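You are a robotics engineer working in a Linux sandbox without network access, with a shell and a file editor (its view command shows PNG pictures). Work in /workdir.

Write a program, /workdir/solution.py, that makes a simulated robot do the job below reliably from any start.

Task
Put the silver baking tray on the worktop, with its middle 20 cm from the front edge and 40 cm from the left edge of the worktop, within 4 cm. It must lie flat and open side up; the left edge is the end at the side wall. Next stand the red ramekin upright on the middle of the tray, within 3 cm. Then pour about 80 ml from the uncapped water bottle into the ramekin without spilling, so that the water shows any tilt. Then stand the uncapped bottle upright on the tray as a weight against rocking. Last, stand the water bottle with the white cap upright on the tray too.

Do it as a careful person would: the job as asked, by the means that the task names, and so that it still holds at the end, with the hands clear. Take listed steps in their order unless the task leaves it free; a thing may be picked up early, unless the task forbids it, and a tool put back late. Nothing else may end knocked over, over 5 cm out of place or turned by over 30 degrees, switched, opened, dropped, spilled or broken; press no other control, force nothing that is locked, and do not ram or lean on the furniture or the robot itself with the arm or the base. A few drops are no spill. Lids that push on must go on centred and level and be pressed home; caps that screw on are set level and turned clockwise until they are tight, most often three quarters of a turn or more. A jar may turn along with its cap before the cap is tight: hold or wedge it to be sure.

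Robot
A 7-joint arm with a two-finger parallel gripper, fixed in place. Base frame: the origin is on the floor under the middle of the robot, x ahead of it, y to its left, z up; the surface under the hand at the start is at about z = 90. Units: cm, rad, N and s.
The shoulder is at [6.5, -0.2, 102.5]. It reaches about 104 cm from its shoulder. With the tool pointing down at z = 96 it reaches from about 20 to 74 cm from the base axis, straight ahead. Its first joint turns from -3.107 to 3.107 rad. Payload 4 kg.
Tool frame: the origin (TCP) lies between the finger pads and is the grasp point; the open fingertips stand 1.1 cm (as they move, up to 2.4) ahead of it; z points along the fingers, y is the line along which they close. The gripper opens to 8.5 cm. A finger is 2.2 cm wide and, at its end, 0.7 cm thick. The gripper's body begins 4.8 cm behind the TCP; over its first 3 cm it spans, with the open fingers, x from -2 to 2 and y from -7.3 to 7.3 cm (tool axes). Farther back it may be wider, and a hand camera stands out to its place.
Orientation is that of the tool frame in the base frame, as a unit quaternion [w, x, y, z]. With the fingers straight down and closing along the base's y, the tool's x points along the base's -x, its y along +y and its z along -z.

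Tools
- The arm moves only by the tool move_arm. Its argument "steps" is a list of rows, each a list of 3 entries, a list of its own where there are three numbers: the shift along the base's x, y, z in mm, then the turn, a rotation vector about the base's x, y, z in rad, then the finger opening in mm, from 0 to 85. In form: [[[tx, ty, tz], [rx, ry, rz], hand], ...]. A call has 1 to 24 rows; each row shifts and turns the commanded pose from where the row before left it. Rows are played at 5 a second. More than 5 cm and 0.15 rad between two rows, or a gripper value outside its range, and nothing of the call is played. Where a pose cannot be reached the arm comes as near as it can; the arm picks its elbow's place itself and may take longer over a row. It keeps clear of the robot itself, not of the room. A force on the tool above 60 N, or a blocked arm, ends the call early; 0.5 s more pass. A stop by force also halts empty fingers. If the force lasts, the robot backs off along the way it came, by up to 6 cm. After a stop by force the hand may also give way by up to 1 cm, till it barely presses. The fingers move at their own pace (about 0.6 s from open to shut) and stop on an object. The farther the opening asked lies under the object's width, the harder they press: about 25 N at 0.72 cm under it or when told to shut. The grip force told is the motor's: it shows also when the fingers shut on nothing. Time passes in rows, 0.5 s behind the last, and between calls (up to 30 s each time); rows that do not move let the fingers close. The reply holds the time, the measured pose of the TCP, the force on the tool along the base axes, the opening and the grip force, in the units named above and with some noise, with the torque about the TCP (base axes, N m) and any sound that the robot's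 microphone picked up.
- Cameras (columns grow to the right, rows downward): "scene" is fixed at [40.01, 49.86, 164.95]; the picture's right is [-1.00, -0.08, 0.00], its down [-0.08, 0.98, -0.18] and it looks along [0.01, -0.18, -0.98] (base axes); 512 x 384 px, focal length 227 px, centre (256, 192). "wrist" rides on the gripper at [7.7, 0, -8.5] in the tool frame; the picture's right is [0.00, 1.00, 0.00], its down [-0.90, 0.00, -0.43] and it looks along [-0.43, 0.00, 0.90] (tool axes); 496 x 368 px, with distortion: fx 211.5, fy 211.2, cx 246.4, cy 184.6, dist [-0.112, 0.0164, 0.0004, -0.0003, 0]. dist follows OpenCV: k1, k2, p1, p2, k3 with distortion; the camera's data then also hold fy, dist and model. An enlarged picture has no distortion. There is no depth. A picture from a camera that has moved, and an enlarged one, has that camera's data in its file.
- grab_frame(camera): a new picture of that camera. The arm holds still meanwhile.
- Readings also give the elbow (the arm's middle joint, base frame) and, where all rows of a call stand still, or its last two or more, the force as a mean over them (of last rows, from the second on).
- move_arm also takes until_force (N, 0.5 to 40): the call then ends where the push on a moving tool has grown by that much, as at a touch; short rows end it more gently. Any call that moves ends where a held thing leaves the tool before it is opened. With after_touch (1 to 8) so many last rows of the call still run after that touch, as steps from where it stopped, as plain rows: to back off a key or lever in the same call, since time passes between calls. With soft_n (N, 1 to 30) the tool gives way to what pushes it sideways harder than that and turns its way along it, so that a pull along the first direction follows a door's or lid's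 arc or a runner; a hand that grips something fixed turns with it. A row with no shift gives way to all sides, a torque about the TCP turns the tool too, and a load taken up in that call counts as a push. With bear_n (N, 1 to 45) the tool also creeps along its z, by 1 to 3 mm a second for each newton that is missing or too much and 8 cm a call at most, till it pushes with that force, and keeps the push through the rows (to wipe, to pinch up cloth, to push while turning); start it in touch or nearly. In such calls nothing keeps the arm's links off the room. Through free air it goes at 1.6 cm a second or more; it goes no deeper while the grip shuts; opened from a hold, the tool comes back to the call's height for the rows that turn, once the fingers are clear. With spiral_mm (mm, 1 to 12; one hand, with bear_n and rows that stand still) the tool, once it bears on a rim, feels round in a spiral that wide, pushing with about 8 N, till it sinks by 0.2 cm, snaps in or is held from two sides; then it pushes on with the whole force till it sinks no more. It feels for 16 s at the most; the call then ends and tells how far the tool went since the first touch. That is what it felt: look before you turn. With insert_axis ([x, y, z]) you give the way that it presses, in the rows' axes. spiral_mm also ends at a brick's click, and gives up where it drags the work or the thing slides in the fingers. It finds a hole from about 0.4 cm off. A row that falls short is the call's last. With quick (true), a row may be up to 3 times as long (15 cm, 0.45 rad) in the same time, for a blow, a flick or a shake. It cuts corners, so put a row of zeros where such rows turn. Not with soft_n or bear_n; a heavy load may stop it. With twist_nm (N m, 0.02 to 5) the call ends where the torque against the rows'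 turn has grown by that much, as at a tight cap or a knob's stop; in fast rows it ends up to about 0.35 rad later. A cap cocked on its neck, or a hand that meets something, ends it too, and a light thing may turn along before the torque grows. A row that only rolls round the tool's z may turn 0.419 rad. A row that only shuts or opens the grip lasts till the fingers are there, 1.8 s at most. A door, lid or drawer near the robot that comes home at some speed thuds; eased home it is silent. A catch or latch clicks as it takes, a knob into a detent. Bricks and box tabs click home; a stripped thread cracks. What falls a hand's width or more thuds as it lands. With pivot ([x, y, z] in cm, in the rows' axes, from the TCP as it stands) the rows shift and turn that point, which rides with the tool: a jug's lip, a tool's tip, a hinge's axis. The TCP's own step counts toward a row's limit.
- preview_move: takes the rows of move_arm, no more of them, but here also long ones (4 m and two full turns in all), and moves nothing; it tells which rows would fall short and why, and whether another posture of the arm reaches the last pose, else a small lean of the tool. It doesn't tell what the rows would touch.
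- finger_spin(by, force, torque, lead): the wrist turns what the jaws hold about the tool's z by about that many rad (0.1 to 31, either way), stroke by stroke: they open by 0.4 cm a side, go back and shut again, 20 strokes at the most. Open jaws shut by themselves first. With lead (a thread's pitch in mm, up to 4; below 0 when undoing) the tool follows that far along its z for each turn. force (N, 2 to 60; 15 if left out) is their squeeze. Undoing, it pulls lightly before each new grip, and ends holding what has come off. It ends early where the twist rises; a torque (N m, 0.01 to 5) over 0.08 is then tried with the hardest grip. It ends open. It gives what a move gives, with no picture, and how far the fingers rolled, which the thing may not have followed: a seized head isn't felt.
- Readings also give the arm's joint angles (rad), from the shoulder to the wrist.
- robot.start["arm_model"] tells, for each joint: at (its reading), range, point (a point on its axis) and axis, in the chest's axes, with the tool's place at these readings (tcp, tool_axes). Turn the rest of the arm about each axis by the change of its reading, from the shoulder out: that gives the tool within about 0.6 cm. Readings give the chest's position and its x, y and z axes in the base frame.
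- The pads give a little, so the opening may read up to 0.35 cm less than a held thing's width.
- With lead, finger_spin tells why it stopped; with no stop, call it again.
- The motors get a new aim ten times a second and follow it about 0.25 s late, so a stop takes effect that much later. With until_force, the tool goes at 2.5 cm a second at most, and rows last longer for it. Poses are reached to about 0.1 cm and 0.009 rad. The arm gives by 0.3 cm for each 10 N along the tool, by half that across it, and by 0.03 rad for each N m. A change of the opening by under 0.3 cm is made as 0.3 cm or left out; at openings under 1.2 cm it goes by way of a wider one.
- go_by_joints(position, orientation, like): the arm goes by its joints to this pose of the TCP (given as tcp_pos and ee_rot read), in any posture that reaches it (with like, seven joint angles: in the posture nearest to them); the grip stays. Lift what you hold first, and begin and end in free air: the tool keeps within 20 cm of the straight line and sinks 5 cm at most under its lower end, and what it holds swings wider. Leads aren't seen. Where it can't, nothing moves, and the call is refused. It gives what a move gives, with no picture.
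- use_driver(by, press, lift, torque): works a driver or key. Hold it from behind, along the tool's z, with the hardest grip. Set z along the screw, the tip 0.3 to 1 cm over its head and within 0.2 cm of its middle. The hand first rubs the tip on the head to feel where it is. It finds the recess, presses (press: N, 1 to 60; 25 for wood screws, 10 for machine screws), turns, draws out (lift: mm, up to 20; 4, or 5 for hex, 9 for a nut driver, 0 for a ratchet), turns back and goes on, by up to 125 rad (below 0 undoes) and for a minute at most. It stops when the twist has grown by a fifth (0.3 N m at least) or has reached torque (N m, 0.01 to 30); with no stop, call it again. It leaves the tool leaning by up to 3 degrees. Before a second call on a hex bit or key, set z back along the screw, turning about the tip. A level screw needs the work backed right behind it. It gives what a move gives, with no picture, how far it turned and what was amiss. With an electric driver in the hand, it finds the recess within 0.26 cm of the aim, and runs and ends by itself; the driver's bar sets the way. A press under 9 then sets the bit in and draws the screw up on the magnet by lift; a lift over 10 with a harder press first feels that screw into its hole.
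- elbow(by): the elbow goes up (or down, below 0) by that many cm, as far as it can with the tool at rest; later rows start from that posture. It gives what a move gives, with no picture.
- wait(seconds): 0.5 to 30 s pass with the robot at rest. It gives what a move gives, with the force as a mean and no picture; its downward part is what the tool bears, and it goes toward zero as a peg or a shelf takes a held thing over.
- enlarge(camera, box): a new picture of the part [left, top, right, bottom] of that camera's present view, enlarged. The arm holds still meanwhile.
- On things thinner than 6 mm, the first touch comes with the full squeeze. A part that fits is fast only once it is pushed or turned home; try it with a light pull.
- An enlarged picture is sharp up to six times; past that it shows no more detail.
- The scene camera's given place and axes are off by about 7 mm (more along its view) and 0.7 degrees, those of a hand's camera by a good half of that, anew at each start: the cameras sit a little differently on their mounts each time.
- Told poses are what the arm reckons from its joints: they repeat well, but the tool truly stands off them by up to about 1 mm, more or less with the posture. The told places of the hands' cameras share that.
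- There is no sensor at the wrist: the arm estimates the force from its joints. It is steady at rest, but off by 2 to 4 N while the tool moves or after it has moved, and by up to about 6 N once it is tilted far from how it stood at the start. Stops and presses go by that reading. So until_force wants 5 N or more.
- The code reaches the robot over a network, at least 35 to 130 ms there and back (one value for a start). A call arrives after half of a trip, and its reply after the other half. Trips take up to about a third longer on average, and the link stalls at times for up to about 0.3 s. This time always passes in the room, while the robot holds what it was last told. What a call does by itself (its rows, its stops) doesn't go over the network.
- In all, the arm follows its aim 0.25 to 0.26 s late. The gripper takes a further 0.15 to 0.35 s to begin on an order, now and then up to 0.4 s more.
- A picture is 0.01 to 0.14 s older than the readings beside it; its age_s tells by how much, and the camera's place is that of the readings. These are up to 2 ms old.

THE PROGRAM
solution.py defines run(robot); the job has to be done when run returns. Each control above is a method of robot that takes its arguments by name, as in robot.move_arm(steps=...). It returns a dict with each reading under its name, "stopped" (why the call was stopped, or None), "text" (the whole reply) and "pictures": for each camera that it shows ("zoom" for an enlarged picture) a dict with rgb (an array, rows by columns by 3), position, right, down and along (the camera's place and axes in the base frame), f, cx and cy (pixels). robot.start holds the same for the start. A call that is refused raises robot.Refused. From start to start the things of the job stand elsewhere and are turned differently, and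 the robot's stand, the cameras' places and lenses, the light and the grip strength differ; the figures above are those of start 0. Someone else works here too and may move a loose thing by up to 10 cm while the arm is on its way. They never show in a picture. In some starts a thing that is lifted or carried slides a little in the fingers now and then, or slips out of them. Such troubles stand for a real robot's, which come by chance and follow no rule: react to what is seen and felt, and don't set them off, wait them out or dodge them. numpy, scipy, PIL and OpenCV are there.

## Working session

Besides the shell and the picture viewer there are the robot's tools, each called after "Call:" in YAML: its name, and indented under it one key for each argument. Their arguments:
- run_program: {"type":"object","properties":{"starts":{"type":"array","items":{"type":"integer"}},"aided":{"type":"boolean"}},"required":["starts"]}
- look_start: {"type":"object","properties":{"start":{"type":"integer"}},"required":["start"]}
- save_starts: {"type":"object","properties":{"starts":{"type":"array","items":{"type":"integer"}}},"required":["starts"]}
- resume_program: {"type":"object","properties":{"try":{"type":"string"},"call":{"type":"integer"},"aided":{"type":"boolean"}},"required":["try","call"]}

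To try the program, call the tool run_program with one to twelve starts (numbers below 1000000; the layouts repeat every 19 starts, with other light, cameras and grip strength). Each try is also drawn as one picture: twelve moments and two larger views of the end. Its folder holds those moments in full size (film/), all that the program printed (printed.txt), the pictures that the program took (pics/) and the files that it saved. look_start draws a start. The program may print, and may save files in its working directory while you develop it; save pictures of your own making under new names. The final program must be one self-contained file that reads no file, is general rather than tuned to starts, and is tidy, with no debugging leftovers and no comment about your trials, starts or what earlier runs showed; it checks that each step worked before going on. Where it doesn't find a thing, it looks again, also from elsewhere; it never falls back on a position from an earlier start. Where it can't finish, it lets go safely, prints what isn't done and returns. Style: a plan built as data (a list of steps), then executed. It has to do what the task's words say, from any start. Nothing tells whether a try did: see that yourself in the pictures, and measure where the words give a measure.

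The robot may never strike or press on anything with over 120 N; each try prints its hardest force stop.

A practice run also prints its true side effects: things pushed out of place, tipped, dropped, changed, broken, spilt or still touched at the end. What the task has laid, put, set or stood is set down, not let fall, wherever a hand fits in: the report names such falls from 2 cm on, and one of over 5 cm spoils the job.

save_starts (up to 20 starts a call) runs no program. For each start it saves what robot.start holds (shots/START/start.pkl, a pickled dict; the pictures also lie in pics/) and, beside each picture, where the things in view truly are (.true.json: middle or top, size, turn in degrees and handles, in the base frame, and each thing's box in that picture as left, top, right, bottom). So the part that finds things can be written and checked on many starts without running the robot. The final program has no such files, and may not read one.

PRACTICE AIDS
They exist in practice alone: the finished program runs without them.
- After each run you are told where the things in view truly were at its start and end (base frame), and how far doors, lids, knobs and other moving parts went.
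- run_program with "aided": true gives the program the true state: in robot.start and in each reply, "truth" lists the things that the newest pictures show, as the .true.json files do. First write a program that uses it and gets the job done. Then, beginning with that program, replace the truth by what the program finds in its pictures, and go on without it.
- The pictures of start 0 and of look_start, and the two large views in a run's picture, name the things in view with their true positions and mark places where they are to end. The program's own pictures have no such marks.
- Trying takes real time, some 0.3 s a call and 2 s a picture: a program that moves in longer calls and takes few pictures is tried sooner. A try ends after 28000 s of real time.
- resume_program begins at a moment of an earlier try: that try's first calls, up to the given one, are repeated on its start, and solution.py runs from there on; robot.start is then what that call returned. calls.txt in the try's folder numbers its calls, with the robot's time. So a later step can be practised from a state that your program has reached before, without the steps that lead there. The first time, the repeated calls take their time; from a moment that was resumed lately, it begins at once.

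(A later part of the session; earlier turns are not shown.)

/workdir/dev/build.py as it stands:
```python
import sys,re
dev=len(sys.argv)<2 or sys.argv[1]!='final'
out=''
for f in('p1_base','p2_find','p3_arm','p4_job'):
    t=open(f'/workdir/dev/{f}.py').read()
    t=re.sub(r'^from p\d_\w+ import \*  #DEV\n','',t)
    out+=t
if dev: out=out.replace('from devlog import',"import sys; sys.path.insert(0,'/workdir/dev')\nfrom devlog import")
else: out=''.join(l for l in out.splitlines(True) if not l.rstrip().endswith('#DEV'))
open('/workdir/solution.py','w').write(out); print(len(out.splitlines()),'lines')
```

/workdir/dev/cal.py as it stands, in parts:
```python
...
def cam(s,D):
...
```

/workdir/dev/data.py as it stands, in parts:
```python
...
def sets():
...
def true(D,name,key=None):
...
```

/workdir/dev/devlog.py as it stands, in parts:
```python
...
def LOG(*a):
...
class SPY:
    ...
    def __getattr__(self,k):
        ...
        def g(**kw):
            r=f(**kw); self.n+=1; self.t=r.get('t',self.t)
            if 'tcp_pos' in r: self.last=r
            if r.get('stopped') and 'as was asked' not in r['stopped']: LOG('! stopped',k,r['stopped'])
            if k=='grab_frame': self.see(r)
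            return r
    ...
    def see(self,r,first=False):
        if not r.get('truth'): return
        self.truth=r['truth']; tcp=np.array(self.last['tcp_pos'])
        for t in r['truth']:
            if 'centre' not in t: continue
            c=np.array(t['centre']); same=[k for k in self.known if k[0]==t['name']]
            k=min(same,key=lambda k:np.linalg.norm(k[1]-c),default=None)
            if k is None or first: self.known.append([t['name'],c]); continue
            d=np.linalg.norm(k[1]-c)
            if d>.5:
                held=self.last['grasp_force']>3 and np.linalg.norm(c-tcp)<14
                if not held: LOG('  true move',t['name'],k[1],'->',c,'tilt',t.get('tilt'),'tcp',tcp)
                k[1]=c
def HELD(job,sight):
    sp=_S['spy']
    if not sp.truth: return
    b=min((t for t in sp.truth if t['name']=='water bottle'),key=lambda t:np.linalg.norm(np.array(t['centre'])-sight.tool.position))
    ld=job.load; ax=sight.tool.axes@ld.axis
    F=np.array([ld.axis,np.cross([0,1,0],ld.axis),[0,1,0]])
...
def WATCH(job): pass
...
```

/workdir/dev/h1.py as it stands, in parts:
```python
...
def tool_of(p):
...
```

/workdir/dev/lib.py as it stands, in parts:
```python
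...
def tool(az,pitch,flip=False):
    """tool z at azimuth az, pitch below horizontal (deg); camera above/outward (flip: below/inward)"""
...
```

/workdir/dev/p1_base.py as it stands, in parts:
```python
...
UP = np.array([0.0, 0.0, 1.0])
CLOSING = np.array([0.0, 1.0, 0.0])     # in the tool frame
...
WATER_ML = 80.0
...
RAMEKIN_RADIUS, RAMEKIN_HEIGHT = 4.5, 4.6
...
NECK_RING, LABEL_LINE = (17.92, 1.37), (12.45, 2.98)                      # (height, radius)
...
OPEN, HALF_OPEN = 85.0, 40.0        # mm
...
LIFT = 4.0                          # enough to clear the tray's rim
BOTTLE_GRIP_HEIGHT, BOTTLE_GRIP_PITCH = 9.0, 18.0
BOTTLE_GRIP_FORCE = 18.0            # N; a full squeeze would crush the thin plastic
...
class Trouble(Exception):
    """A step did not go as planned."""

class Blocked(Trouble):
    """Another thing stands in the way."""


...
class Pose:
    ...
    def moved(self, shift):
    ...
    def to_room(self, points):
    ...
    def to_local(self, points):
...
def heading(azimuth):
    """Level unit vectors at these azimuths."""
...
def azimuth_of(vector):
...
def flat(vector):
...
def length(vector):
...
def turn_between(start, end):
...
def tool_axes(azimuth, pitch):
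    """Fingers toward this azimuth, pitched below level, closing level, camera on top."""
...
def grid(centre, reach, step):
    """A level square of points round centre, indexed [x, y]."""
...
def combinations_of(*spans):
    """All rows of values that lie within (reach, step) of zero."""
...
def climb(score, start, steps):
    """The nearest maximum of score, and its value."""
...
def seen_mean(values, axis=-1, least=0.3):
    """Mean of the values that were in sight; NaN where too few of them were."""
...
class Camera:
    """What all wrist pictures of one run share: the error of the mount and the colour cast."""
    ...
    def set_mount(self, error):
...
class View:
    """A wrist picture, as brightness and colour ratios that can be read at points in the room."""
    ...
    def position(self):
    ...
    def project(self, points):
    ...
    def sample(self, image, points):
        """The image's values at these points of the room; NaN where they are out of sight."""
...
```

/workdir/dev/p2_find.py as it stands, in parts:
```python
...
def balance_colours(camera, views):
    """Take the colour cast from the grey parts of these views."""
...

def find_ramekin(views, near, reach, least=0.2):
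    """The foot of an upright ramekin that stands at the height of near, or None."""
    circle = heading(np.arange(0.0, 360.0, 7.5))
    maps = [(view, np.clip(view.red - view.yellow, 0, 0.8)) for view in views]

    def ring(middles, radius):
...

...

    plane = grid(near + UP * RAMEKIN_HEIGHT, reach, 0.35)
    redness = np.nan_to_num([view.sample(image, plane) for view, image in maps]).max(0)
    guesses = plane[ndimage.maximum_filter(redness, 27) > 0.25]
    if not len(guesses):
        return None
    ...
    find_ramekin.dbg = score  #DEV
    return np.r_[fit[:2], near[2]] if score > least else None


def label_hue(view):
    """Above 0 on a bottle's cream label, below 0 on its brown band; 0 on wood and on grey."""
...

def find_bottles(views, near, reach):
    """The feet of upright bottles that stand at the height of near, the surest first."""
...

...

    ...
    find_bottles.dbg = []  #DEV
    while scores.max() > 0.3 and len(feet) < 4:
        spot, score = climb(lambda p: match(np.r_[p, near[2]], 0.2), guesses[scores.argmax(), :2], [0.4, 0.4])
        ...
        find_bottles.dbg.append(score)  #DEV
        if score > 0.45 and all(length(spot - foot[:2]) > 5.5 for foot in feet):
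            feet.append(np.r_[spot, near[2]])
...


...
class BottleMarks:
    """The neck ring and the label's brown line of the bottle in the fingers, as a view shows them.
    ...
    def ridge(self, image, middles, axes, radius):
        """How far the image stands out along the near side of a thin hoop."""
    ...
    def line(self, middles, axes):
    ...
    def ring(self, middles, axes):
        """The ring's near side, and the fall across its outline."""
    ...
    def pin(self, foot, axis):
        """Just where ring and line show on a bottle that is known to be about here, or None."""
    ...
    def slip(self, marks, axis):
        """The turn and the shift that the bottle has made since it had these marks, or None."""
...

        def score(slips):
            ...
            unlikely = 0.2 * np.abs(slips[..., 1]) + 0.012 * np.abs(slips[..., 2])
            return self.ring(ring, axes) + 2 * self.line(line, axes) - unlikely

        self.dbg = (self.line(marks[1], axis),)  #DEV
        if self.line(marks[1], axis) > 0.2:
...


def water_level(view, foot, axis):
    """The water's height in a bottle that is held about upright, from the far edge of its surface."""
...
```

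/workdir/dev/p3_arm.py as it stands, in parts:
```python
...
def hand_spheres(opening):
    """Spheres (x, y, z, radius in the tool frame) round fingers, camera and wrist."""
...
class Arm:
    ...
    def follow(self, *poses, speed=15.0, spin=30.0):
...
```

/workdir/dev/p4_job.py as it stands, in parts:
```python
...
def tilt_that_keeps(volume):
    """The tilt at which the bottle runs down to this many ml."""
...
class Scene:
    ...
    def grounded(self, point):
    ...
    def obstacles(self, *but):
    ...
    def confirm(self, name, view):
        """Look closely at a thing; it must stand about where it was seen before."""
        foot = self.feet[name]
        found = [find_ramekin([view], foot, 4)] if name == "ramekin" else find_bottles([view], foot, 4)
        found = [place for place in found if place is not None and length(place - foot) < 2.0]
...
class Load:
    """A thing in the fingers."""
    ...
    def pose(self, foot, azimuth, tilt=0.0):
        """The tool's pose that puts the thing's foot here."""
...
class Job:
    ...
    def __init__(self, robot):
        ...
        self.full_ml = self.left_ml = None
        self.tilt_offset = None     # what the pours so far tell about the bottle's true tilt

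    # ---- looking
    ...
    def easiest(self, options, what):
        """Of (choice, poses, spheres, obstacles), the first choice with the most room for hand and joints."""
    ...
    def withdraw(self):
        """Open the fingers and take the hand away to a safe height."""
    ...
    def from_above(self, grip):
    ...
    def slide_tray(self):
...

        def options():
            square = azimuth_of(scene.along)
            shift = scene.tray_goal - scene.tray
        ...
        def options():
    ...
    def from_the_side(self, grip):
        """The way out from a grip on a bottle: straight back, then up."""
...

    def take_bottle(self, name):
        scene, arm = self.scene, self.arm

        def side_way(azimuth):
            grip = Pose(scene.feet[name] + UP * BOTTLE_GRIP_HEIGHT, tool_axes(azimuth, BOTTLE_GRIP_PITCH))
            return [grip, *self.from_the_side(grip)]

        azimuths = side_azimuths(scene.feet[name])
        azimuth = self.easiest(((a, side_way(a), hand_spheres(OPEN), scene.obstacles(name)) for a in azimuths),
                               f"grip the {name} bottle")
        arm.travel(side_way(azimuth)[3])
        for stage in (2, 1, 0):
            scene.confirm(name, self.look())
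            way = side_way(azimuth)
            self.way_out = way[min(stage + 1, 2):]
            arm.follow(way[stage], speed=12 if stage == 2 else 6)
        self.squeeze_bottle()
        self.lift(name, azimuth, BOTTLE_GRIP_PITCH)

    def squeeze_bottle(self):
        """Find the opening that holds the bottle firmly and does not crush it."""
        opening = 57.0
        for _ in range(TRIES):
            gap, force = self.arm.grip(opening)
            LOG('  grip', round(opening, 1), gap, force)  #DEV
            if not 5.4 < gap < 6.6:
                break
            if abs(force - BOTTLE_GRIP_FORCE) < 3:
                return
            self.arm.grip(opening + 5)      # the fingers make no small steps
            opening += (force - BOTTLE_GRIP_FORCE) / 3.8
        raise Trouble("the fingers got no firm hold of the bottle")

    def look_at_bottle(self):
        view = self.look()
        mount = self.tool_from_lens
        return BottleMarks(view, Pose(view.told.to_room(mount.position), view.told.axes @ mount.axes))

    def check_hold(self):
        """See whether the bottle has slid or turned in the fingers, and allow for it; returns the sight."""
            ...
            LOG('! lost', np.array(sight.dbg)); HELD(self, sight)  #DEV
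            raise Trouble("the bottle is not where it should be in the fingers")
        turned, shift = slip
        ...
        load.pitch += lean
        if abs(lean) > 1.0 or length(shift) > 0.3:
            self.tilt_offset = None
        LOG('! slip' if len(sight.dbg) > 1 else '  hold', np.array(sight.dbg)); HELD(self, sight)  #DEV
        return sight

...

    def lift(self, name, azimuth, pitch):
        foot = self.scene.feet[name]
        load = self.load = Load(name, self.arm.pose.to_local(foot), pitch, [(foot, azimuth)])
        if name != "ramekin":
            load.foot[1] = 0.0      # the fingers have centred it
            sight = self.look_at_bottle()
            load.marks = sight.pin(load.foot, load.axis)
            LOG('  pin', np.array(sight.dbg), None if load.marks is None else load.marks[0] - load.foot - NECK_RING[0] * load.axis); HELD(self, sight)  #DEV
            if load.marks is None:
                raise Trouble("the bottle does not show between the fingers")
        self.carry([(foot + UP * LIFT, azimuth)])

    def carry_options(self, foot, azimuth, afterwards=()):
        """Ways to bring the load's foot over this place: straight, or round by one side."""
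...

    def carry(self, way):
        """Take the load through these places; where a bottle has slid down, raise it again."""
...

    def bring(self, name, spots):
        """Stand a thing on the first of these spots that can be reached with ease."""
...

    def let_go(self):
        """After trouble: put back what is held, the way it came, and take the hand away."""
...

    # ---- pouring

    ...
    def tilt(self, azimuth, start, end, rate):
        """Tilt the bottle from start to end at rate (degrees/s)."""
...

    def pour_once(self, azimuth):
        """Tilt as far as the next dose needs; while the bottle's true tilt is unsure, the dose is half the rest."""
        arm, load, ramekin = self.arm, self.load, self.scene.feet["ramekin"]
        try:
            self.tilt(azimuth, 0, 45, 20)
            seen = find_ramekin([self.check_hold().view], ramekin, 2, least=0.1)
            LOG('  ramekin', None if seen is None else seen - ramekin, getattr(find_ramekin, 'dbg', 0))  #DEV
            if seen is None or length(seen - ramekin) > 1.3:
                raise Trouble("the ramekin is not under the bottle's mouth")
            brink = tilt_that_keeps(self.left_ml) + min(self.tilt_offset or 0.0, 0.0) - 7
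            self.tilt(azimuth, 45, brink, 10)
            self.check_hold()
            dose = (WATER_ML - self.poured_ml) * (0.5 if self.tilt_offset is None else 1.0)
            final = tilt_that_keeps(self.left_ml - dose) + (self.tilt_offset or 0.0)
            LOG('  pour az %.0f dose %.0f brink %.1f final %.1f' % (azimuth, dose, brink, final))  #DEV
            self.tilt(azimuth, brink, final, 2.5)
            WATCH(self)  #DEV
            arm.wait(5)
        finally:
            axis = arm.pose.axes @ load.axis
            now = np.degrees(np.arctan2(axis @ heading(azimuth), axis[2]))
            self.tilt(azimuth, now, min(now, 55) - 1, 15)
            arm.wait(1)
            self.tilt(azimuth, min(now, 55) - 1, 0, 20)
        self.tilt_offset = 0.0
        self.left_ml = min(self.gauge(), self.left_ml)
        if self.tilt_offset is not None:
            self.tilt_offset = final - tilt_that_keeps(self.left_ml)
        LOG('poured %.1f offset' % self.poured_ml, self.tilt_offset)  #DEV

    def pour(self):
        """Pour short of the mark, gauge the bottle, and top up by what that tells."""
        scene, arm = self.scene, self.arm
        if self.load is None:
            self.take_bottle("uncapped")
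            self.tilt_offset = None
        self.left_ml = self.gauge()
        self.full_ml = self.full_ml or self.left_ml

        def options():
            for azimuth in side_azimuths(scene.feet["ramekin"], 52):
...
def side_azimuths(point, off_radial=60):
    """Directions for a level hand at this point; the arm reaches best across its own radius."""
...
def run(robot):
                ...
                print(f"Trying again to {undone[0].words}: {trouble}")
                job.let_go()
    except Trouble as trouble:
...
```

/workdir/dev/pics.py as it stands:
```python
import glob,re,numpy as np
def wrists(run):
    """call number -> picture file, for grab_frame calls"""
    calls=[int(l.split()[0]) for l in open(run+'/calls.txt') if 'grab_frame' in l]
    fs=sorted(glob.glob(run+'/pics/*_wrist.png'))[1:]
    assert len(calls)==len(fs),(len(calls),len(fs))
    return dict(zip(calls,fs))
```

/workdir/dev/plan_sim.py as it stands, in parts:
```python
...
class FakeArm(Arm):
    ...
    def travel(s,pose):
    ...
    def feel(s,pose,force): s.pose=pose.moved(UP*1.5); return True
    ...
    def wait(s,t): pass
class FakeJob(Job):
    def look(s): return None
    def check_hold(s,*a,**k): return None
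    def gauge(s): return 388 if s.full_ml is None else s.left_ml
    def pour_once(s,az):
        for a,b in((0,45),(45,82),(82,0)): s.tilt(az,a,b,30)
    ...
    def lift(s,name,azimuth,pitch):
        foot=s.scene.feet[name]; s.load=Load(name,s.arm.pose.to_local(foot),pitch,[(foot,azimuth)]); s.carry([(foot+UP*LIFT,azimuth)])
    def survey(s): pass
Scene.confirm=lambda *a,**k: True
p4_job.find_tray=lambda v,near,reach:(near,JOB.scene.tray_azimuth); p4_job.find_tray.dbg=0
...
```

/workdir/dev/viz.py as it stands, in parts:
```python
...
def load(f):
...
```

```bash
cd /workdir/dev; python3 - <<'E'
t=open('p2_find.py').read()
t=t.replace('''    plane = grid(near + UP * RAMEKIN_HEIGHT, reach, 0.35)
    redness = np.nan_to_num([view.sample(image, plane) for view, image in maps]).max(0)
    guesses = plane[ndimage.maximum_filter(redness, 27) > 0.25]
''','''    plane = grid(near + UP * RAMEKIN_HEIGHT, reach + RAMEKIN_RADIUS, 0.35)
    redness = np.nan_to_num([view.sample(image, plane) for view, image in maps]).max(0)
    guesses = plane[(ndimage.maximum_filter(redness, 27) > 0.25) & (np.abs(plane - near)[..., :2].max(-1) < reach)]
''')
t=t.replace('def find_bottles(views, near, reach):','def find_bottles(views, near, reach, least=0.45):').replace('while scores.max() > 0.3 and len(feet) < 4:','while scores.max() > least - 0.15 and len(feet) < 4:').replace('if score > 0.45 and all(','if score > least and all(')
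open('p2_find.py','w').write(t)
E
cat > runlog.py <<'E'
import re,numpy as np,viz,sys
from pics import wrists
from p3_arm import *
np.set_printoptions(precision=2,suppress=True,linewidth=200,floatmode='fixed',sign=' ')
class Run:
    def __init__(s,path):
        s.path=path; s.W=wrists(path); s.log=open(path+'/log.txt').read().splitlines()
        l=[x for x in s.log if 'worktop' in x][0]
        s.cam=Camera(); s.cam.set_mount([float(x) for x in re.search(r'array\(\[(.*?)\]',l).group(1).split(',')])
        first=[path+'/pics/000_wrist.png']+[s.W[k] for k in sorted(s.W) if k<=int(l.split()[1])]
        balance_colours(s.cam,[View(viz.load(f),s.cam) for f in first])
    def view(s,n,mask=True): return View(viz.load(s.W[n]),s.cam,mask)
    def calls(s,word): return [int(l.split()[1]) for l in s.log if word in l]
E
cat > h5.py <<'E'
from runlog import *
from data import *
import cal
for run,foot in (('62',(48.6,13.2)),('59',(43.2,4.3))):
    r=Run('/workdir/runs/019_start'+run); foot=np.r_[foot,90]
    for n in (46,):
        f=find_bottles([r.view(n)],foot,4,0.2); print(run,n,[x-foot for x in f],find_bottles.dbg)
for run,ram in (('58',(23.9,49.3)),('60',(23.8,49.2)),('61',(27.7,52.2)),('63',(24.1,49.3)),('59',(20.7,45.7))):
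    r=Run('/workdir/runs/019_start'+run); ram=np.r_[ram,90.4]
    for n in r.calls('ramekin None')[:3]:
        f=find_ramekin([r.view(n,False)],ram,2,0.05); s=find_ramekin.dbg
        g=find_ramekin([r.view(n,False)],ram+[3,3,0],2,0.0); 
        print(run,n,f-ram,'%.2f'%s,'| off',None if g is None else g-ram-[3,3,0],'%.2f'%find_ramekin.dbg)
    n=r.calls('survey 2')[2]; 
    for vs in ([n-2],[n],[n-2,n]):
        f=find_ramekin([r.view(k) for k in vs],ram,5); print('   survey',vs,None if f is None else f-ram,'%.2f'%find_ramekin.dbg)
for s,D in sets():
    if s<44: continue
    c=cal.cam(s,D); foot=flat(true(D,'water bottle')[0])+UP*90; out=[]
    for k in('high','pre','near','at'):
        f=find_bottles([View(D[k]['pic'],c)],foot,4,0.2); out.append('%s %.1f %s %.2f'%(k,length(flat(D[k]['p']-foot)),(f[0]-foot)[:2] if f else None,(find_bottles.dbg+[0])[0]))
    print(s,' | '.join(out))
E
python3 h5.py
```

```text
62 46 [array([ 0.32, -0.07,  0.00])] [np.float64(0.42140599112291555)]
59 46 [array([-0.07,  0.27,  0.00])] [np.float64(0.4736827133382022), np.float64(0.12426568833915545)]Traceback (most recent call last):
  File "/workdir/dev/h5.py", line 11, in <module>
    f=find_ramekin([r.view(n,False)],ram,2,0.05); s=find_ramekin.dbg
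                                                    ^^^^^^^^^^^^^^^^
AttributeError: 'function' object has no attribute 'dbg'
```

```bash
cd /workdir/dev; cat > h6.py <<'E'
from runlog import *
ims=[]
for run,ram in (('58',(23.9,49.3)),('60',(23.8,49.2)),('61',(27.7,52.2)),('63',(24.1,49.3)),('59',(20.7,45.7))):
    r=Run('/workdir/runs/019_start'+run); ram=np.r_[ram,90.4]
    n=r.calls('ramekin None')[0]; v=r.view(n,False)
    red=np.clip(v.red-v.yellow,0,.8)
    pts=ram+UP*4.6+4.4*heading(np.arange(0,360,7.5))
    best=np.max([v.sample(red,ram+UP*4.6+q*heading(np.arange(0,360,7.5))) for q in np.arange(4,4.9,.05)],0)
    print(run,np.round(best*100).astype(int))
    im=cv2.resize(cv2.imread(r.W[n])[:170,165:335],None,fx=2.2,fy=2.2,interpolation=cv2.INTER_CUBIC)
    m=cv2.cvtColor(cv2.resize((np.clip(red*3,0,1)*255).astype(np.uint8)[:170,165:335],None,fx=2.2,fy=2.2),cv2.COLOR_GRAY2BGR)
    for q in v.project(pts): cv2.circle(m,(int((q[0]-165+.5)*2.2),int((q[1]+.5)*2.2)),1,(0,255,0),-1)
    ims.append(np.vstack([im,m]))
cv2.imwrite('/tmp/t6.png',np.hstack(ims))
E
python3 h6.py
```

```text
58 [  0   0   0   0   1  16  13  18   5   6  13  13  13  17  18  18  19  19  16  16  11  11   4   1   0   1   2   5   8   1   0   0   0   0   0   0   0   0   0   0   0   0   0   0   0   0   0   0]
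60 [  0   0   1   2   0   1   0   0   1   2   9  10  16  15  15  15  15  15  15  15  14  14   6   5  12  15  13  16  15   0   0   0   0   0   0   0   0   0   0   0   0   0   0   0   0   0   0   0]
61 [  0   0   0  17  19  17  15  16  17  20  20  15  10   6   7   6   6   6   6   7  23  22  21  22  22  23   6   0   0   0   0   0   0   0   0   2   0   0   0   0   0   0   0   0   0   0   0   0]
63 [  0   0   0   9   0   0   1   0   0   0   3  14  18  15  17  21  21  24  21  21  23   5   6  20  19  19  22  24   1   0   0   0   0   0   0   0   1   0   1   0   0   0   0   1   0   0   0   0]
59 [  0   0  12   3   2   1   0  11   5   5  16  15  13  19  21  24  21  14  17  17  21  19  18   4   2  13  13  13  21   0   4   1   0   0   0   0   0   0   0   0   0   0   0   0   0   0   0   0]
```

View /tmp/t6.png

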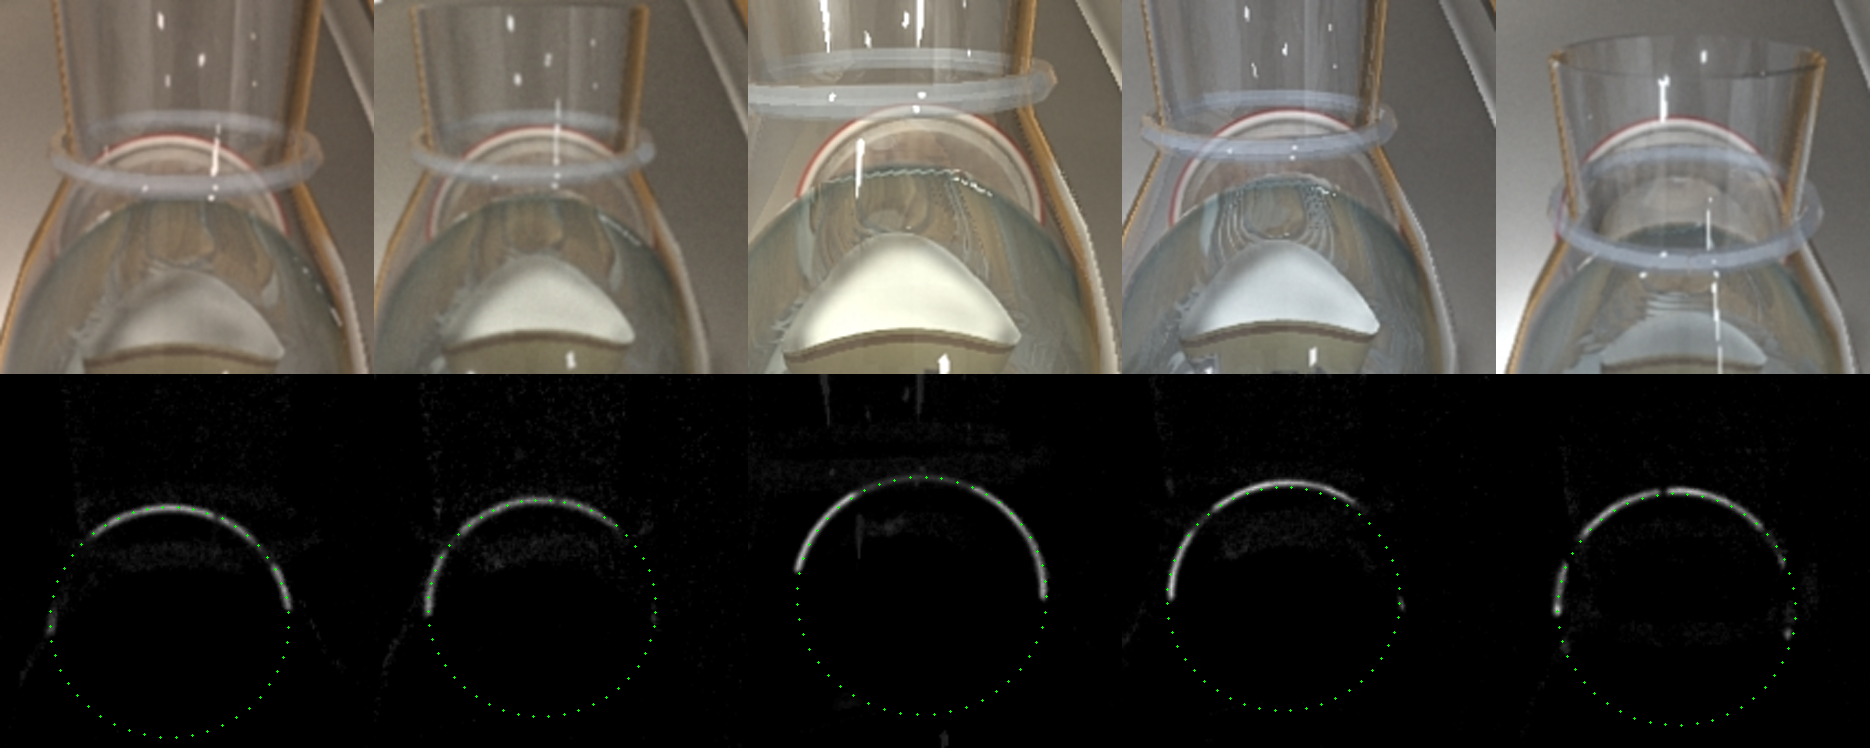

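```bash
cd /workdir/dev; cat > h7.py <<'E'
from runlog import *
import pickle,glob
from data import *
def show(s,st):
    p=st['pictures']['wrist']; w,x,y,z=st['ee_rot']; T=Pose(np.array(st['tcp_pos']),Rotation.from_quat([x,y,z,w]).as_matrix())
    c=T.to_local(np.array(p['position'])); al=np.array(p['along'])@T.axes; ax=tool_axes(0.,18)[2]
    print(s,c,'pitch %.1f yaw %.1f'%(np.degrees(np.arctan2(-al[0],al[2])),np.degrees(al[1])),'f %.0f'%p['f'],p['rgb'].shape,'up %.1f back %.1f'%(c@ax,c@np.cross(CLOSING,ax)))
for s,D in sets(): show(s,D['start'])
E
python3 h7.py; grep -h worktop ../runs/019*/log.txt | cut -c70-; grep -h -A1 " pin " ../runs/019_start61/log.txt | head -4; sed -n '/h5/,$p' /dev/null; python3 - <<'E'
import re
t=open('/workdir/dev/h5.py').read()
a=t.index("for run,foot"); b=t.index("for s,D in sets")
open('/workdir/dev/h5.py','w').write(t[:a]+t[b:])
E
python3 h5.py
```

```text
38 [ 7.63 -0.01 -8.49] pitch 25.4 yaw 0.0 f 212 (368, 496, 3) up 9.9 back 5.7
39 [ 7.66 -0.03 -8.50] pitch 25.5 yaw -0.0 f 212 (368, 496, 3) up 9.9 back 5.7
40 [ 7.68 -0.05 -8.50] pitch 25.4 yaw 0.1 f 212 (368, 496, 3) up 9.9 back 5.7
41 [ 7.65 -0.01 -8.47] pitch 25.6 yaw 0.0 f 212 (368, 496, 3) up 9.9 back 5.7
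42 [ 7.72  0.03 -8.47] pitch 25.5 yaw 0.0 f 212 (368, 496, 3) up 10.0 back 5.7
43 [ 7.66  0.01 -8.49] pitch 25.5 yaw -0.0 f 212 (368, 496, 3) up 9.9 back 5.7
44 [ 7.69  0.06 -8.48] pitch 25.5 yaw -0.0 f 212 (368, 496, 3) up 9.9 back 5.7
45 [ 7.73  0.02 -8.48] pitch 25.5 yaw -0.1 f 212 (368, 496, 3) up 10.0 back 5.7
46 [ 7.64 -0.01 -8.48] pitch 25.5 yaw -0.0 f 212 (368, 496, 3) up 9.9 back 5.7
47 [ 7.73  0.01 -8.46] pitch 25.5 yaw 0.1 f 212 (368, 496, 3) up 10.0 back 5.7
48 [ 7.71 -0.02 -8.51] pitch 25.4 yaw 0.0 f 212 (368, 496, 3) up 10.0 back 5.7
49 [ 7.71 -0.01 -8.46] pitch 25.5 yaw -0.1 f 212 (368, 496, 3) up 9.9 back 5.7
50 [ 7.67  0.03 -8.49] pitch 25.5 yaw -0.0 f 212 (368, 496, 3) up 9.9 back 5.7
51 [ 7.68 -0.04 -8.50] pitch 25.4 yaw -0.1 f 212 (368, 496, 3) up 9.9 back 5.7
52 [ 7.73  0.02 -8.48] pitch 25.5 yaw 0.0 f 212 (368, 496, 3) up 10.0 back 5.7
53 [ 7.72 -0.01 -8.49] pitch 25.4 yaw 0.1 f 212 (368, 496, 3) up 10.0 back 5.7
54 [ 7.68 -0.05 -8.49] pitch 25.4 yaw -0.0 f 212 (368, 496, 3) up 9.9 back 5.7
55 [ 7.74  0.00 -8.48] pitch 25.4 yaw -0.1 f 212 (368, 496, 3) up 10.0 back 5.7
56 [ 7.65 -0.02 -8.49] pitch 25.4 yaw -0.1 f 212 (368, 496, 3) up 9.9 back 5.7
loat64(0.05439709969242834), array([-0.11, -0.32,  0.17, -0.04,  0.3 , -0.02]))
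loat64(0.057879678581850946), array([-0.27, -0.02, -0.11, -0.36, -0.02,  0.37]))
float64(0.06590068772655577), array([ 0.23,  0.34, -0.24,  0.17,  0.2 , -0.27]))
loat64(0.04597523618580723), array([ 0.25, -0.3 ,  1.01, -0.27,  0.15,  0.07]))
float64(0.07221794207734256), array([ 0.29, -0.09,  0.54, -0.19, -0.16,  0.12]))
loat64(0.05049614548366854), array([ 0.5 , -0.06, -0.22, -0.51, -0.2 , -0.08]))
  156  72   pin [1.1  0.32] [ 0.16 -0.1   0.06]
  156  72       true-est [-0.04  0.16  0.07] tilt 0 est 0.3 grip h 9.1
--
  224 110   pin [1.26 0.46] [ 0.16 -0.06  0.1 ]
44 high 13.0 [-0.01 -0.08] 0.66 | pre 13.0 [ 0.01 -0.13] 0.71 | near 6.0 [-0.00 -0.13] 0.69 | at 0.0 [ 1.14  2.95] 0.43
45 high 13.0 [ 0.03 -0.14] 0.77 | pre 13.0 [ 0.03 -0.04] 0.84 | near 5.9 [ 0.06 -0.10] 0.76 | at 0.0 [ 0.47  2.22] 0.44
46 high 13.1 [ 0.09  0.06] 0.56 | pre 12.9 [ 0.22  0.22] 0.64 | near 6.0 [ 0.20  0.09] 0.60 | at 0.0 [ 1.13  3.32] 0.45
47 high 13.1 [-0.06 -0.11] 0.72 | pre 12.9 [ 0.01  0.01] 0.72 | near 5.9 [ 0.07  0.04] 0.72 | at 0.1 [-0.26  3.69] 0.44
48 high 13.0 [ 0.09 -0.12] 0.72 | pre 13.0 [ 0.22 -0.04] 0.76 | near 6.0 [ 0.21 -0.07] 0.70 | at 0.0 [ 0.75  2.58] 0.42
49 high 13.0 [-0.18 -0.25] 0.76 | pre 13.0 [-0.16 -0.27] 0.78 | near 5.9 [-0.11 -0.23] 0.74 | at 0.1 [ 0.41  3.11] 0.46
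50 high 13.0 [ 0.05 -0.08] 0.54 | pre 13.0 [ 0.07  0.01] 0.64 | near 6.0 [ 0.11 -0.03] 0.60 | at 0.1 [ 0.82  3.38] 0.43
51 high 13.0 [ 0.12 -0.16] 0.58 | pre 13.0 [ 0.02 -0.22] 0.65 | near 6.1 [ 0.04 -0.21] 0.60 | at 0.1 [ 1.14  2.88] 0.45
52 high 13.0 [-0.27 -0.10] 0.60 | pre 13.0 [-0.19 -0.25] 0.69 | near 6.0 [-0.06 -0.26] 0.67 | at 0.0 [ 0.39  2.31] 0.41
53 high 12.9 [ 0.16  0.04] 0.73 | pre 13.0 [ 0.28  0.11] 0.73 | near 6.0 [ 0.22  0.11] 0.73 | at 0.0 [ 0.89  3.27] 0.45
54 high 13.0 [-0.35 -0.16] 0.68 | pre 13.0 [-0.21 -0.09] 0.72 | near 6.0 [-0.27 -0.13] 0.69 | at 0.1 [ 0.45  2.06] 0.38
55 high 13.0 [-0.04 -0.08] 0.58 | pre 13.0 [ 0.02 -0.01] 0.67 | near 6.0 [ 0.00  0.02] 0.62 | at 0.1 [ 1.31  3.36] 0.42
56 high 13.0 [-0.04 -0.32] 0.73 | pre 13.0 [-0.01 -0.16] 0.81 | near 6.1 [ 0.04 -0.20] 0.74 | at 0.1 [ 0.26  3.10] 0.45
```

```bash
cd /workdir/dev; python3 - <<'E'
t=open('p1_base.py').read()
t=t.replace('BOTTLE_GRIP_HEIGHT, BOTTLE_GRIP_PITCH = 9.0, 18.0','BOTTLE_GRIP_HEIGHT, BOTTLE_GRIP_PITCH = 9.0, 15.0')
t=t.replace('''class Blocked(Trouble):''','''class HoldLost(Trouble):
    """It is not known how the load sits in the fingers."""


class Blocked(Trouble):''')
open('p1_base.py','w').write(t)

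t=open('p2_find.py').read()
t=t.replace('def find_ramekin(views, near, reach, least=0.2):','def find_ramekin(views, near, reach):').replace('if score > least else None\n\n\ndef label_hue','''if score > 0.2 else None


def find_far_rim(view, near):
    """The foot of a ramekin close to near whose far rim shows through the tilted bottle, or None."""
    redness = np.clip(view.red - view.yellow, 0, 0.8)
    arc = heading(azimuth_of(np.cross(UP, view.axes[:, 0])) + np.arange(-80.0, 81.0, 5.0))
    feet = near + np.pad(combinations_of((1.5, 0.06), (1.5, 0.06)), [(0, 0), (0, 1)])
    on, within, beyond = (view.sample(redness, (feet + UP * RAMEKIN_HEIGHT)[:, None] + (RAMEKIN_RADIUS + out) * arc)
                          for out in (-0.1, -0.6, 0.4))
    scores = np.nan_to_num(seen_mean(np.tanh((on - np.maximum(within, beyond)) / 0.1)))
    find_far_rim.dbg = scores.max()  #DEV
    return feet[scores.argmax()] if scores.max() > 0.3 else None


def label_hue''')
a=t.index("        self.dbg = (self.line(marks[1], axis),)"); b=t.index('def water_level')
t=t[:a]+'''        still = np.zeros(3)
        self.dbg = (self.line(marks[1], axis), self.ring(marks[0], axis))  #DEV
        if self.line(marks[1], axis) > 0.35 and self.ring(marks[0], axis) > 0.4:
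            return moved(still)[3:]
        slips = combinations_of((3.0, 0.1), (0.8, 0.2), (24.0, 0.75)) - [1.8, 0, 0]
        rings, lines, axes, _, _ = moved(slips)
        hints = self.ridge(self.bluish, rings, axes, NECK_RING[1]) + np.maximum(self.line(lines, axes), 0)
        slips = slips[np.argsort(-hints)[:4000]]
        fits = [climb(score, guess, [0.05, 0.05, 0.5]) for guess in (still, *slips[np.argsort(-score(slips))[:4]])]
        best, quality = max(fits, key=lambda fit: fit[1])
        self.dbg += (score(still), quality, *best)  #DEV
        if quality < 0.5:
            return None
        return moved(best if quality > score(still) + 0.35 else still)[3:]


'''+t[b:]
t=t.replace("return self.ring(ring, axes) + 2 * self.line(line, axes) - unlikely","return self.ring(ring, axes) + 2 * np.maximum(self.line(line, axes), 0) - unlikely")
open('p2_find.py','w').write(t)

t=open('p4_job.py').read()
t=t.replace("find_bottles([view], foot, 4)","find_bottles([view], foot, 4, least=0.3)")
t=t.replace('''        self.tilt_offset = None     # what the pours so far tell about the bottle's true tilt
''','''        self.tilt_offset = 0.0      # how much more tilt than reckoned the bottle has needed
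        self.tilt_doubt = 0.0       # by how much that may be too high
''')
a=t.index('    def take_bottle'); b=t.index('    def squeeze_bottle')
t=t[:a]+'''    def take_bottle(self, name):
        """Come up to a bottle in short steps, looking after each whether it still stands there."""
        scene, arm = self.scene, self.arm
        upright = tool_axes(0.0, BOTTLE_GRIP_PITCH)
        lens = upright @ self.tool_from_lens.to_local(self.camera.shift)
        short = np.clip(6.5 + lens[0], 0.0, 0.8)    # from 6.5 cm on, the camera has a fair view of the label

        def side_way(azimuth):
            grip = Pose(scene.feet[name] + UP * BOTTLE_GRIP_HEIGHT - short * heading(azimuth),
                        tool_axes(azimuth, BOTTLE_GRIP_PITCH))
            return [grip, *self.from_the_side(grip)]

        azimuths = side_azimuths(scene.feet[name])
        azimuth = self.easiest(((a, side_way(a), hand_spheres(OPEN), scene.obstacles(name)) for a in azimuths),
                               f"grip the {name} bottle")
        arm.travel(side_way(azimuth)[-1])
        scene.confirm(name, self.look())
        self.way_out = side_way(azimuth)[-2:]
        arm.follow(self.way_out[0], speed=12)
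        for distance in (9.0, 6.0):
            scene.confirm(name, self.look())
            arm.follow(side_way(azimuth)[0].moved(-distance * heading(azimuth)), speed=8)
        scene.confirm(name, self.look())
        for distance in (4.0, 2.0, 0.0):
            arm.follow(side_way(azimuth)[0].moved(-distance * heading(azimuth)), speed=6)
            self.pin_bottle(name)
        self.squeeze_bottle()
        self.lift(name, azimuth, BOTTLE_GRIP_PITCH)

    def pin_bottle(self, name):
        """The marks of a bottle that stands close before the fingers or between them."""
        sight = self.look_at_bottle()
        marks = sight.pin(sight.tool.to_local(self.scene.feet[name]), UP @ sight.tool.axes)
        LOG('  pin', np.array(sight.dbg), None if marks is None else sight.tool.to_room(marks[0]) - self.scene.feet[name] - NECK_RING[0] * UP); self.sight = sight  #DEV
        if marks is None:
            raise Trouble(f"the {name} bottle is no longer before the fingers")
        return marks

'''+t[b:]
t=t.replace('''            raise Trouble("the bottle is not where it should be in the fingers")''','''            raise HoldLost("the bottle is not where it should be in the fingers")''')
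t=t.replace('''        if abs(lean) > 1.0 or length(shift) > 0.3:
            self.tilt_offset = None
        LOG('! slip' if len(sight.dbg) > 1 else '  hold', np.array(sight.dbg)); HELD(self, sight)  #DEV
''','''        if lean or shift.any():
            self.tilt_doubt = max(self.tilt_doubt, min(abs(lean) + 5 * length(shift), 2.5))
        LOG('! slip' if lean or shift.any() else '  hold', np.array(sight.dbg)); HELD(self, sight)  #DEV
''')
a=t.index('    def lift(self'); b=t.index('    def carry_options')
t=t[:a]+'''    def lift(self, name, azimuth, pitch):
        foot = self.scene.feet[name]
        load = Load(name, self.arm.pose.to_local(foot), pitch, [(foot + UP * LIFT, azimuth)])
        if name != "ramekin":
            load.marks = self.pin_bottle(name)
            load.foot[1] = 0.0      # the fingers have centred it
            self.tilt_offset, self.tilt_doubt = 0.0, 1.5
            self.load = load; HELD(self, self.sight, True)  #DEV
        self.load = load
        self.carry_to(*load.way[0])

'''+t[b:]
a=t.index('    def carry(self'); b=t.index('    def bring(')
t=t[:a]+'''    def carry_to(self, foot, azimuth):
        """Take the load there. A bottle goes in short legs, and is raised again where it has slid down."""
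        load, arm = self.load, self.arm
        if load.marks is None:
            arm.follow(load.pose(foot, azimuth), speed=8, spin=20)
            return
        for _ in range(20):
            here, there = arm.pose.to_room(load.foot), load.pose(foot, azimuth)
            if length(there.position - arm.pose.position) < 0.4 and length(turn_between(there.axes, arm.pose.axes)) < 0.02:
                return
            facing = azimuth_of(np.cross(arm.pose.axes[:, 1], UP))
            part = 0.0 if here[2] < foot[2] - 1.0 else 1 / np.ceil(length(foot - here) / 9 + 1e-6)
            leg = flat(here + part * (foot - here)) + UP * foot[2]
            arm.follow(load.pose(leg, facing + part * ((azimuth - facing + 180) % 360 - 180)), speed=8, spin=20)
            self.check_hold()
        raise HoldLost("the bottle keeps sliding in the fingers")

    def carry(self, way):
        for place in way:
            self.carry_to(*place)
            self.load.way.append(place)

    def set_down(self):
        """Lower the load straight down till it stands, and take the hand away."""
        load, arm = self.load, self.arm
        foot = self.scene.grounded(arm.pose.to_room(load.foot))
        down = arm.pose.moved(foot - arm.pose.to_room(load.foot))
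        for force in (6, 8, 10):
            before = arm.pose.position[2]
            touched = arm.feel(down.moved(-UP * 1.5), force)
            if not touched or arm.pose.position[2] < down.position[2] + 0.5 or before - arm.pose.position[2] < 0.4:
                break
        LOG('  set down', force, arm.pose.position - down.position, arm.reading['contact_force'])  #DEV
        self.scene.feet[load.name] = foot
        self.way_out = self.from_above(arm.pose) if load.name == "ramekin" else self.from_the_side(arm.pose)
        self.withdraw()

'''+t[b:]
a=t.index('    def let_go(self'); b=t.index('    # ---- pouring')
t=t[:a]+'''    def let_go(self, trouble):
        """Take the load back the way it came or, if it is not held well, stand it down on the spot."""
        load, reading = self.load, self.arm.reading
        if load is None:
            self.withdraw()
        elif reading["grasp_force"] < 3 or reading["finger_gap"] < 0.3:
            self.way_out = (self.from_above if load.name == "ramekin" else self.from_the_side)(self.arm.pose)
            self.withdraw()
        elif isinstance(trouble, HoldLost):
            self.set_down()
        else:
            try:
                self.carry(load.way[::-1])
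            except Trouble as more_trouble:
                self.let_go(HoldLost(more_trouble))
            else:
                self.set_down()

'''+t[b:]
t=t.replace('job.let_go()','job.let_go(trouble)')
a=t.index('    def pour_once'); b=t.index('        def options():\n            for azimuth in side_azimuths(scene.feet["ramekin"], 52)')
t=t[:a]+'''    def pour_once(self, azimuth):
        """Tilt as far as the missing water needs, less what is in doubt; then gauge the bottle."""
        arm, load, feet = self.arm, self.load, self.scene.feet
        if -load.foot @ load.axis > BOTTLE_GRIP_HEIGHT + 2.0 or abs(load.pitch - BOTTLE_GRIP_PITCH) > 7:
            raise Trouble("the bottle has slid too far to pour from it")
        try:
            self.tilt(azimuth, 0, 45, 20)
            seen = find_far_rim(self.check_hold().view, feet["ramekin"])
            LOG('  ramekin', None if seen is None else seen - feet["ramekin"], find_far_rim.dbg)  #DEV
            if seen is None:
                raise Trouble("the ramekin is not under the bottle's mouth")
            feet["ramekin"] = seen
            brink = tilt_that_keeps(self.left_ml) + self.tilt_offset - 7
            self.tilt(azimuth, 45, brink, 10)
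            self.check_hold()
            final = tilt_that_keeps(self.full_ml - WATER_ML) + self.tilt_offset - self.tilt_doubt
            LOG('  pour az %.0f doubt %.1f brink %.1f final %.1f' % (azimuth, self.tilt_doubt, brink, final))  #DEV
            self.tilt(azimuth, brink, final, 2.5)
            WATCH(self)  #DEV
            arm.wait(5)
        finally:
            axis = arm.pose.axes @ load.axis
            now = np.degrees(np.arctan2(axis @ heading(azimuth), axis[2]))
            self.tilt(azimuth, now, min(now, 55) - 1, 15)
            arm.wait(1)
            self.tilt(azimuth, min(now, 55) - 1, 0, 20)
        self.tilt_doubt, before = 0.0, self.left_ml
        self.left_ml = min(self.gauge(), before)
        self.tilt_offset = final - tilt_that_keeps(self.left_ml) + (0.5 if before - self.left_ml < 3 else 0.0)
        LOG('poured %.1f offset %.1f' % (self.poured_ml, self.tilt_offset))  #DEV

    def pour(self):
        """Pour short of the mark, gauge the bottle, and top up by what that tells."""
        scene, arm = self.scene, self.arm
        if self.load is None:
            self.take_bottle("uncapped")
        self.left_ml = self.gauge()
        self.full_ml = self.full_ml or self.left_ml

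'''+t[b:]
open('p4_job.py','w').write(t)

t=open('devlog.py').read()
t=t.replace('''            k=min(same,key=lambda k:np.linalg.norm(k[1]-c),default=None)
            if k is None or first: self.known.append([t['name'],c]); continue
            d=np.linalg.norm(k[1]-c)
''','''            k=min(same,key=lambda k:np.linalg.norm(k[1]-c),default=None)
            d=99 if k is None else np.linalg.norm(k[1]-c)
            if k is None or (t['name'] in('water bottle','bottle cap') and len(same)<2 and d>6): self.known.append([t['name'],c]); continue
''').replace("if not held: LOG","if not held and t['name']!='bottle cap': LOG")
t=t.replace('def HELD(job,sight):','def HELD(job,sight,first=False):').replace('''    ld=job.load; ax''','''    import pickle
    pickle.dump(dict(n=sp.n,first=first,pic=sp.pic,truth=b,tool=(sight.tool.position,sight.tool.axes),cam=(job.camera.error,job.camera.cast),name=job.load.name,foot=job.load.foot,pitch=job.load.pitch,marks=job.load.marks),open('held.pkl','ab'))
    ld=job.load; ax''').replace("if k=='grab_frame': self.see(r)","if k=='grab_frame': self.see(r); self.pic=r['pictures'].get('wrist')")
open('devlog.py','w').write(t)
E
cat > h8.py <<'E'
from runlog import *
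from h1 import tool_of
for run,ram in (('58',(23.9,49.3)),('60',(23.8,49.2)),('61',(27.7,52.2)),('63',(24.1,49.3)),('59',(20.7,45.7))):
    r=Run('/workdir/runs/019_start'+run); ram=np.r_[ram,90.4]
    for n in r.calls('ramekin None')[:2]:
        v=r.view(n,False); f=find_far_rim(v,ram); s=find_far_rim.dbg; o=[]
        for a in range(0,360,45): find_far_rim(v,ram+3*heading(float(a))); o.append(find_far_rim.dbg)
        print(run,n,f-ram,'%.2f'%s,np.array(o))
    n=r.calls('survey 2')[2]; o=[]
    for vs in ([n-2],[n],[n-2,n]):
        f=find_ramekin([r.view(k) for k in vs],ram,5); o.append('%s %.2f'%(None if f is None else (f-ram)[:2],find_ramekin.dbg))
    print('   survey',*o)
axis=tool_axes(0.,18)[2]
for run,seq in (('58',(88,94,96,99)),('58',(162,168,170,173)),('59',(61,67,69,72)),('60',(192,196,198))):
    r=Run('/workdir/runs/019_start'+run); ax=axis
    if seq[0] not in r.W or seq[0] not in r.calls(' pin '): seq=(max(c for c in r.calls(' pin ') if c<seq[1]),)+seq[1:]
    M=lambda n:BottleMarks(r.view(n,False),tool_of(viz.load(r.W[n])))
    ref=M(seq[0]).pin(-9*axis,axis)
    for n in seq[1:]:
        m=M(n); s=m.slip(ref,ax); print(run,n,np.array(m.dbg),'LOST' if s is None else 'moved' if s[1].any() else 'same')
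        if s: ref=ref@s[0].T+s[1]; ax=s[0]@ax
E
time python3 h8.py; python3 plan_sim.py | cut -c1-100 | sort -k5 | head -8
```

```text
58 63 [ 0.06  0.00  0.00] 0.65 [ 0.03 -0.00  0.01  0.01 -0.00  0.01  0.07  0.05]
58 99 [ 0.00 -0.06  0.00] 0.64 [ 0.01 -0.00  0.02  0.01  0.00  0.01  0.06  0.06]
   survey [ 0.06  0.29] 0.23 [ 0.03  0.27] 0.20 [ 0.06  0.27] 0.22
60 66 [ 0.00  0.00  0.00] 0.60 [ 0.04 -0.01  0.03  0.03 -0.00 -0.00  0.04  0.04]
60 100 [-0.06 -0.06  0.00] 0.58 [ 0.02  0.00  0.05  0.04  0.04  0.01  0.05  0.08]
   survey [ 0.03 -0.12] 0.42 [ 0.04  0.42] 0.20 [ 0.05 -0.08] 0.31
61 82 [-0.06  0.00  0.00] 0.77 [-0.01  0.01  0.02  0.03 -0.01  0.00  0.04  0.05]
61 120 [-0.12  0.00  0.00] 0.87 [-0.00  0.02  0.02  0.02  0.01  0.01  0.03  0.03]
   survey None 0.31 None 0.31 None 0.31
63 67 [ 0.06  0.24  0.00] 0.64 [ 0.02  0.00  0.01  0.02 -0.01  0.01  0.06  0.06]
63 104 [ 0.06  0.18  0.00] 0.62 [ 0.02  0.01  0.02  0.02  0.01  0.01  0.03  0.03]
   survey [ 0.04 -0.05] 0.47 [ 0.11  0.29] 0.26 [ 0.07 -0.00] 0.36
59 72 [-0.06  0.06  0.00] 0.68 [ 0.02  0.00  0.02  0.02  0.00  0.02  0.04  0.04]
   survey [ 0.01  0.03] 0.45 [ 0.25  0.11] 0.24 [ 0.08  0.07] 0.34
58 94 [-0.22 -0.45 -0.45  1.59 -0.19  0.01  0.52] moved
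58 96 [-0.02 -0.27 -0.27  1.52 -0.40  0.16  0.25] moved
58 99 [ 0.05  0.76  0.86  0.91 -0.04  0.03 -0.48] same
58 168 [ 0.35  1.19  1.89  1.91 -0.02  0.02 -0.37] same
58 170 [-0.33 -0.16 -0.16  1.09 -0.43  0.16  2.76] moved
58 173 [ -0.06   0.66   0.66   0.70   0.22   0.82 -17.42] same
59 67 [ 0.58  1.08] same
59 69 [-0.22 -0.07 -0.07  1.34 -0.72  0.24  1.99] moved
59 72 [-0.04  0.72  0.72  0.77 -0.28  0.12 -2.93] same
60 196 [ 0.65  1.23] same
60 198 [-0.11  0.08  0.08  0.43  0.91 -0.00  2.78] LOST
real	0m12.917s
user	0m11.830s
sys	0m1.235s
Traceback (most recent call last):
  File "/workdir/dev/plan_sim.py", line 60, in <module>
    LOGS.clear(); j=setup(s,D); r=go(j)
                                  ~~^^^
  File "/workdir/dev/plan_sim.py", line 54, in go
    p4_job.attempt(j,un[0]) if hasattr(p4_job,'attempt') else un[0].do(j)
                                                              ~~~~~~~~^^^
  File "/workdir/dev/p4_job.py", line 573, in pour
    self.take_bottle("uncapped")
    ~~~~~~~~~~~~~~~~^^^^^^^^^^^^
  File "/workdir/dev/p4_job.py", line 359, in take_bottle
    self.pin_bottle(name)
    ~~~~~~~~~~~~~~~^^^^^^
  File "/workdir/dev/p4_job.py", line 365, in pin_bottle
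    sight = self.look_at_bottle()
  File "/workdir/dev/p4_job.py", line 389, in look_at_bottle
    return BottleMarks(view, Pose(view.told.to_room(mount.position), view.told.axes @ mount.axes))
                                  ^^^^^^^^^
AttributeError: 'NoneType' object has no attribute 'told'
```

```bash
cd /workdir/dev; python3 - <<'E'
t=open('p4_job.py').read()
t=t.replace('''speed=8, spin=20)
            self.check_hold()
        raise HoldLost''','''speed=8, spin=20)
            try:
                self.check_hold()
            except HoldLost:
                arm.follow(arm.pose.moved(UP * 2.0), speed=5)   # a bottle that drags sits askew in the fingers
                self.check_hold()
        raise HoldLost''')
open('p4_job.py','w').write(t)
t=open('plan_sim.py').read()
t=t.replace("    def survey(s): pass","    def survey(s): pass\n    def pin_bottle(s,n): pass")
open('plan_sim.py','w').write(t)
E
python3 plan_sim.py | cut -c1-100 | sort -k5 | head -8; cd ..; python3 dev/build.py
```

```text
46 ok 5 margin 0.08 withdraw 1.00 1.00 1.00 1.00 0.98 1.00 1.00 1.00 1.00
54 ok 5 margin 0.09 withdraw 1.00 1.00 1.00 1.00 0.25 0.81 1.00 1.00 1.00
40 ok 5 margin 0.09 withdraw 1.00 1.00 1.00 1.00 0.71 1.00 1.00 1.00 1.00
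42 ok 5 margin 0.12 withdraw 1.00 1.00 1.00 1.00 1.00 1.00 1.00 1.00 1.00
45 ok 5 margin 0.12 withdraw 1.00 1.00 1.00 1.00 1.00 1.00 1.00 1.00 1.00
52 ok 5 margin 0.12 withdraw 1.00 1.00 1.00 1.00 1.00 1.00 1.00 1.00 1.00
51 ok 5 margin 0.17 withdraw 0.70 0.70 1.00 1.00 1.00 1.00 1.00 1.00 1.00
38 ok 5 margin 0.19 withdraw 0.49 0.49 1.00 1.00 1.00 1.00 1.00 1.00 1.00
1331 lines
```

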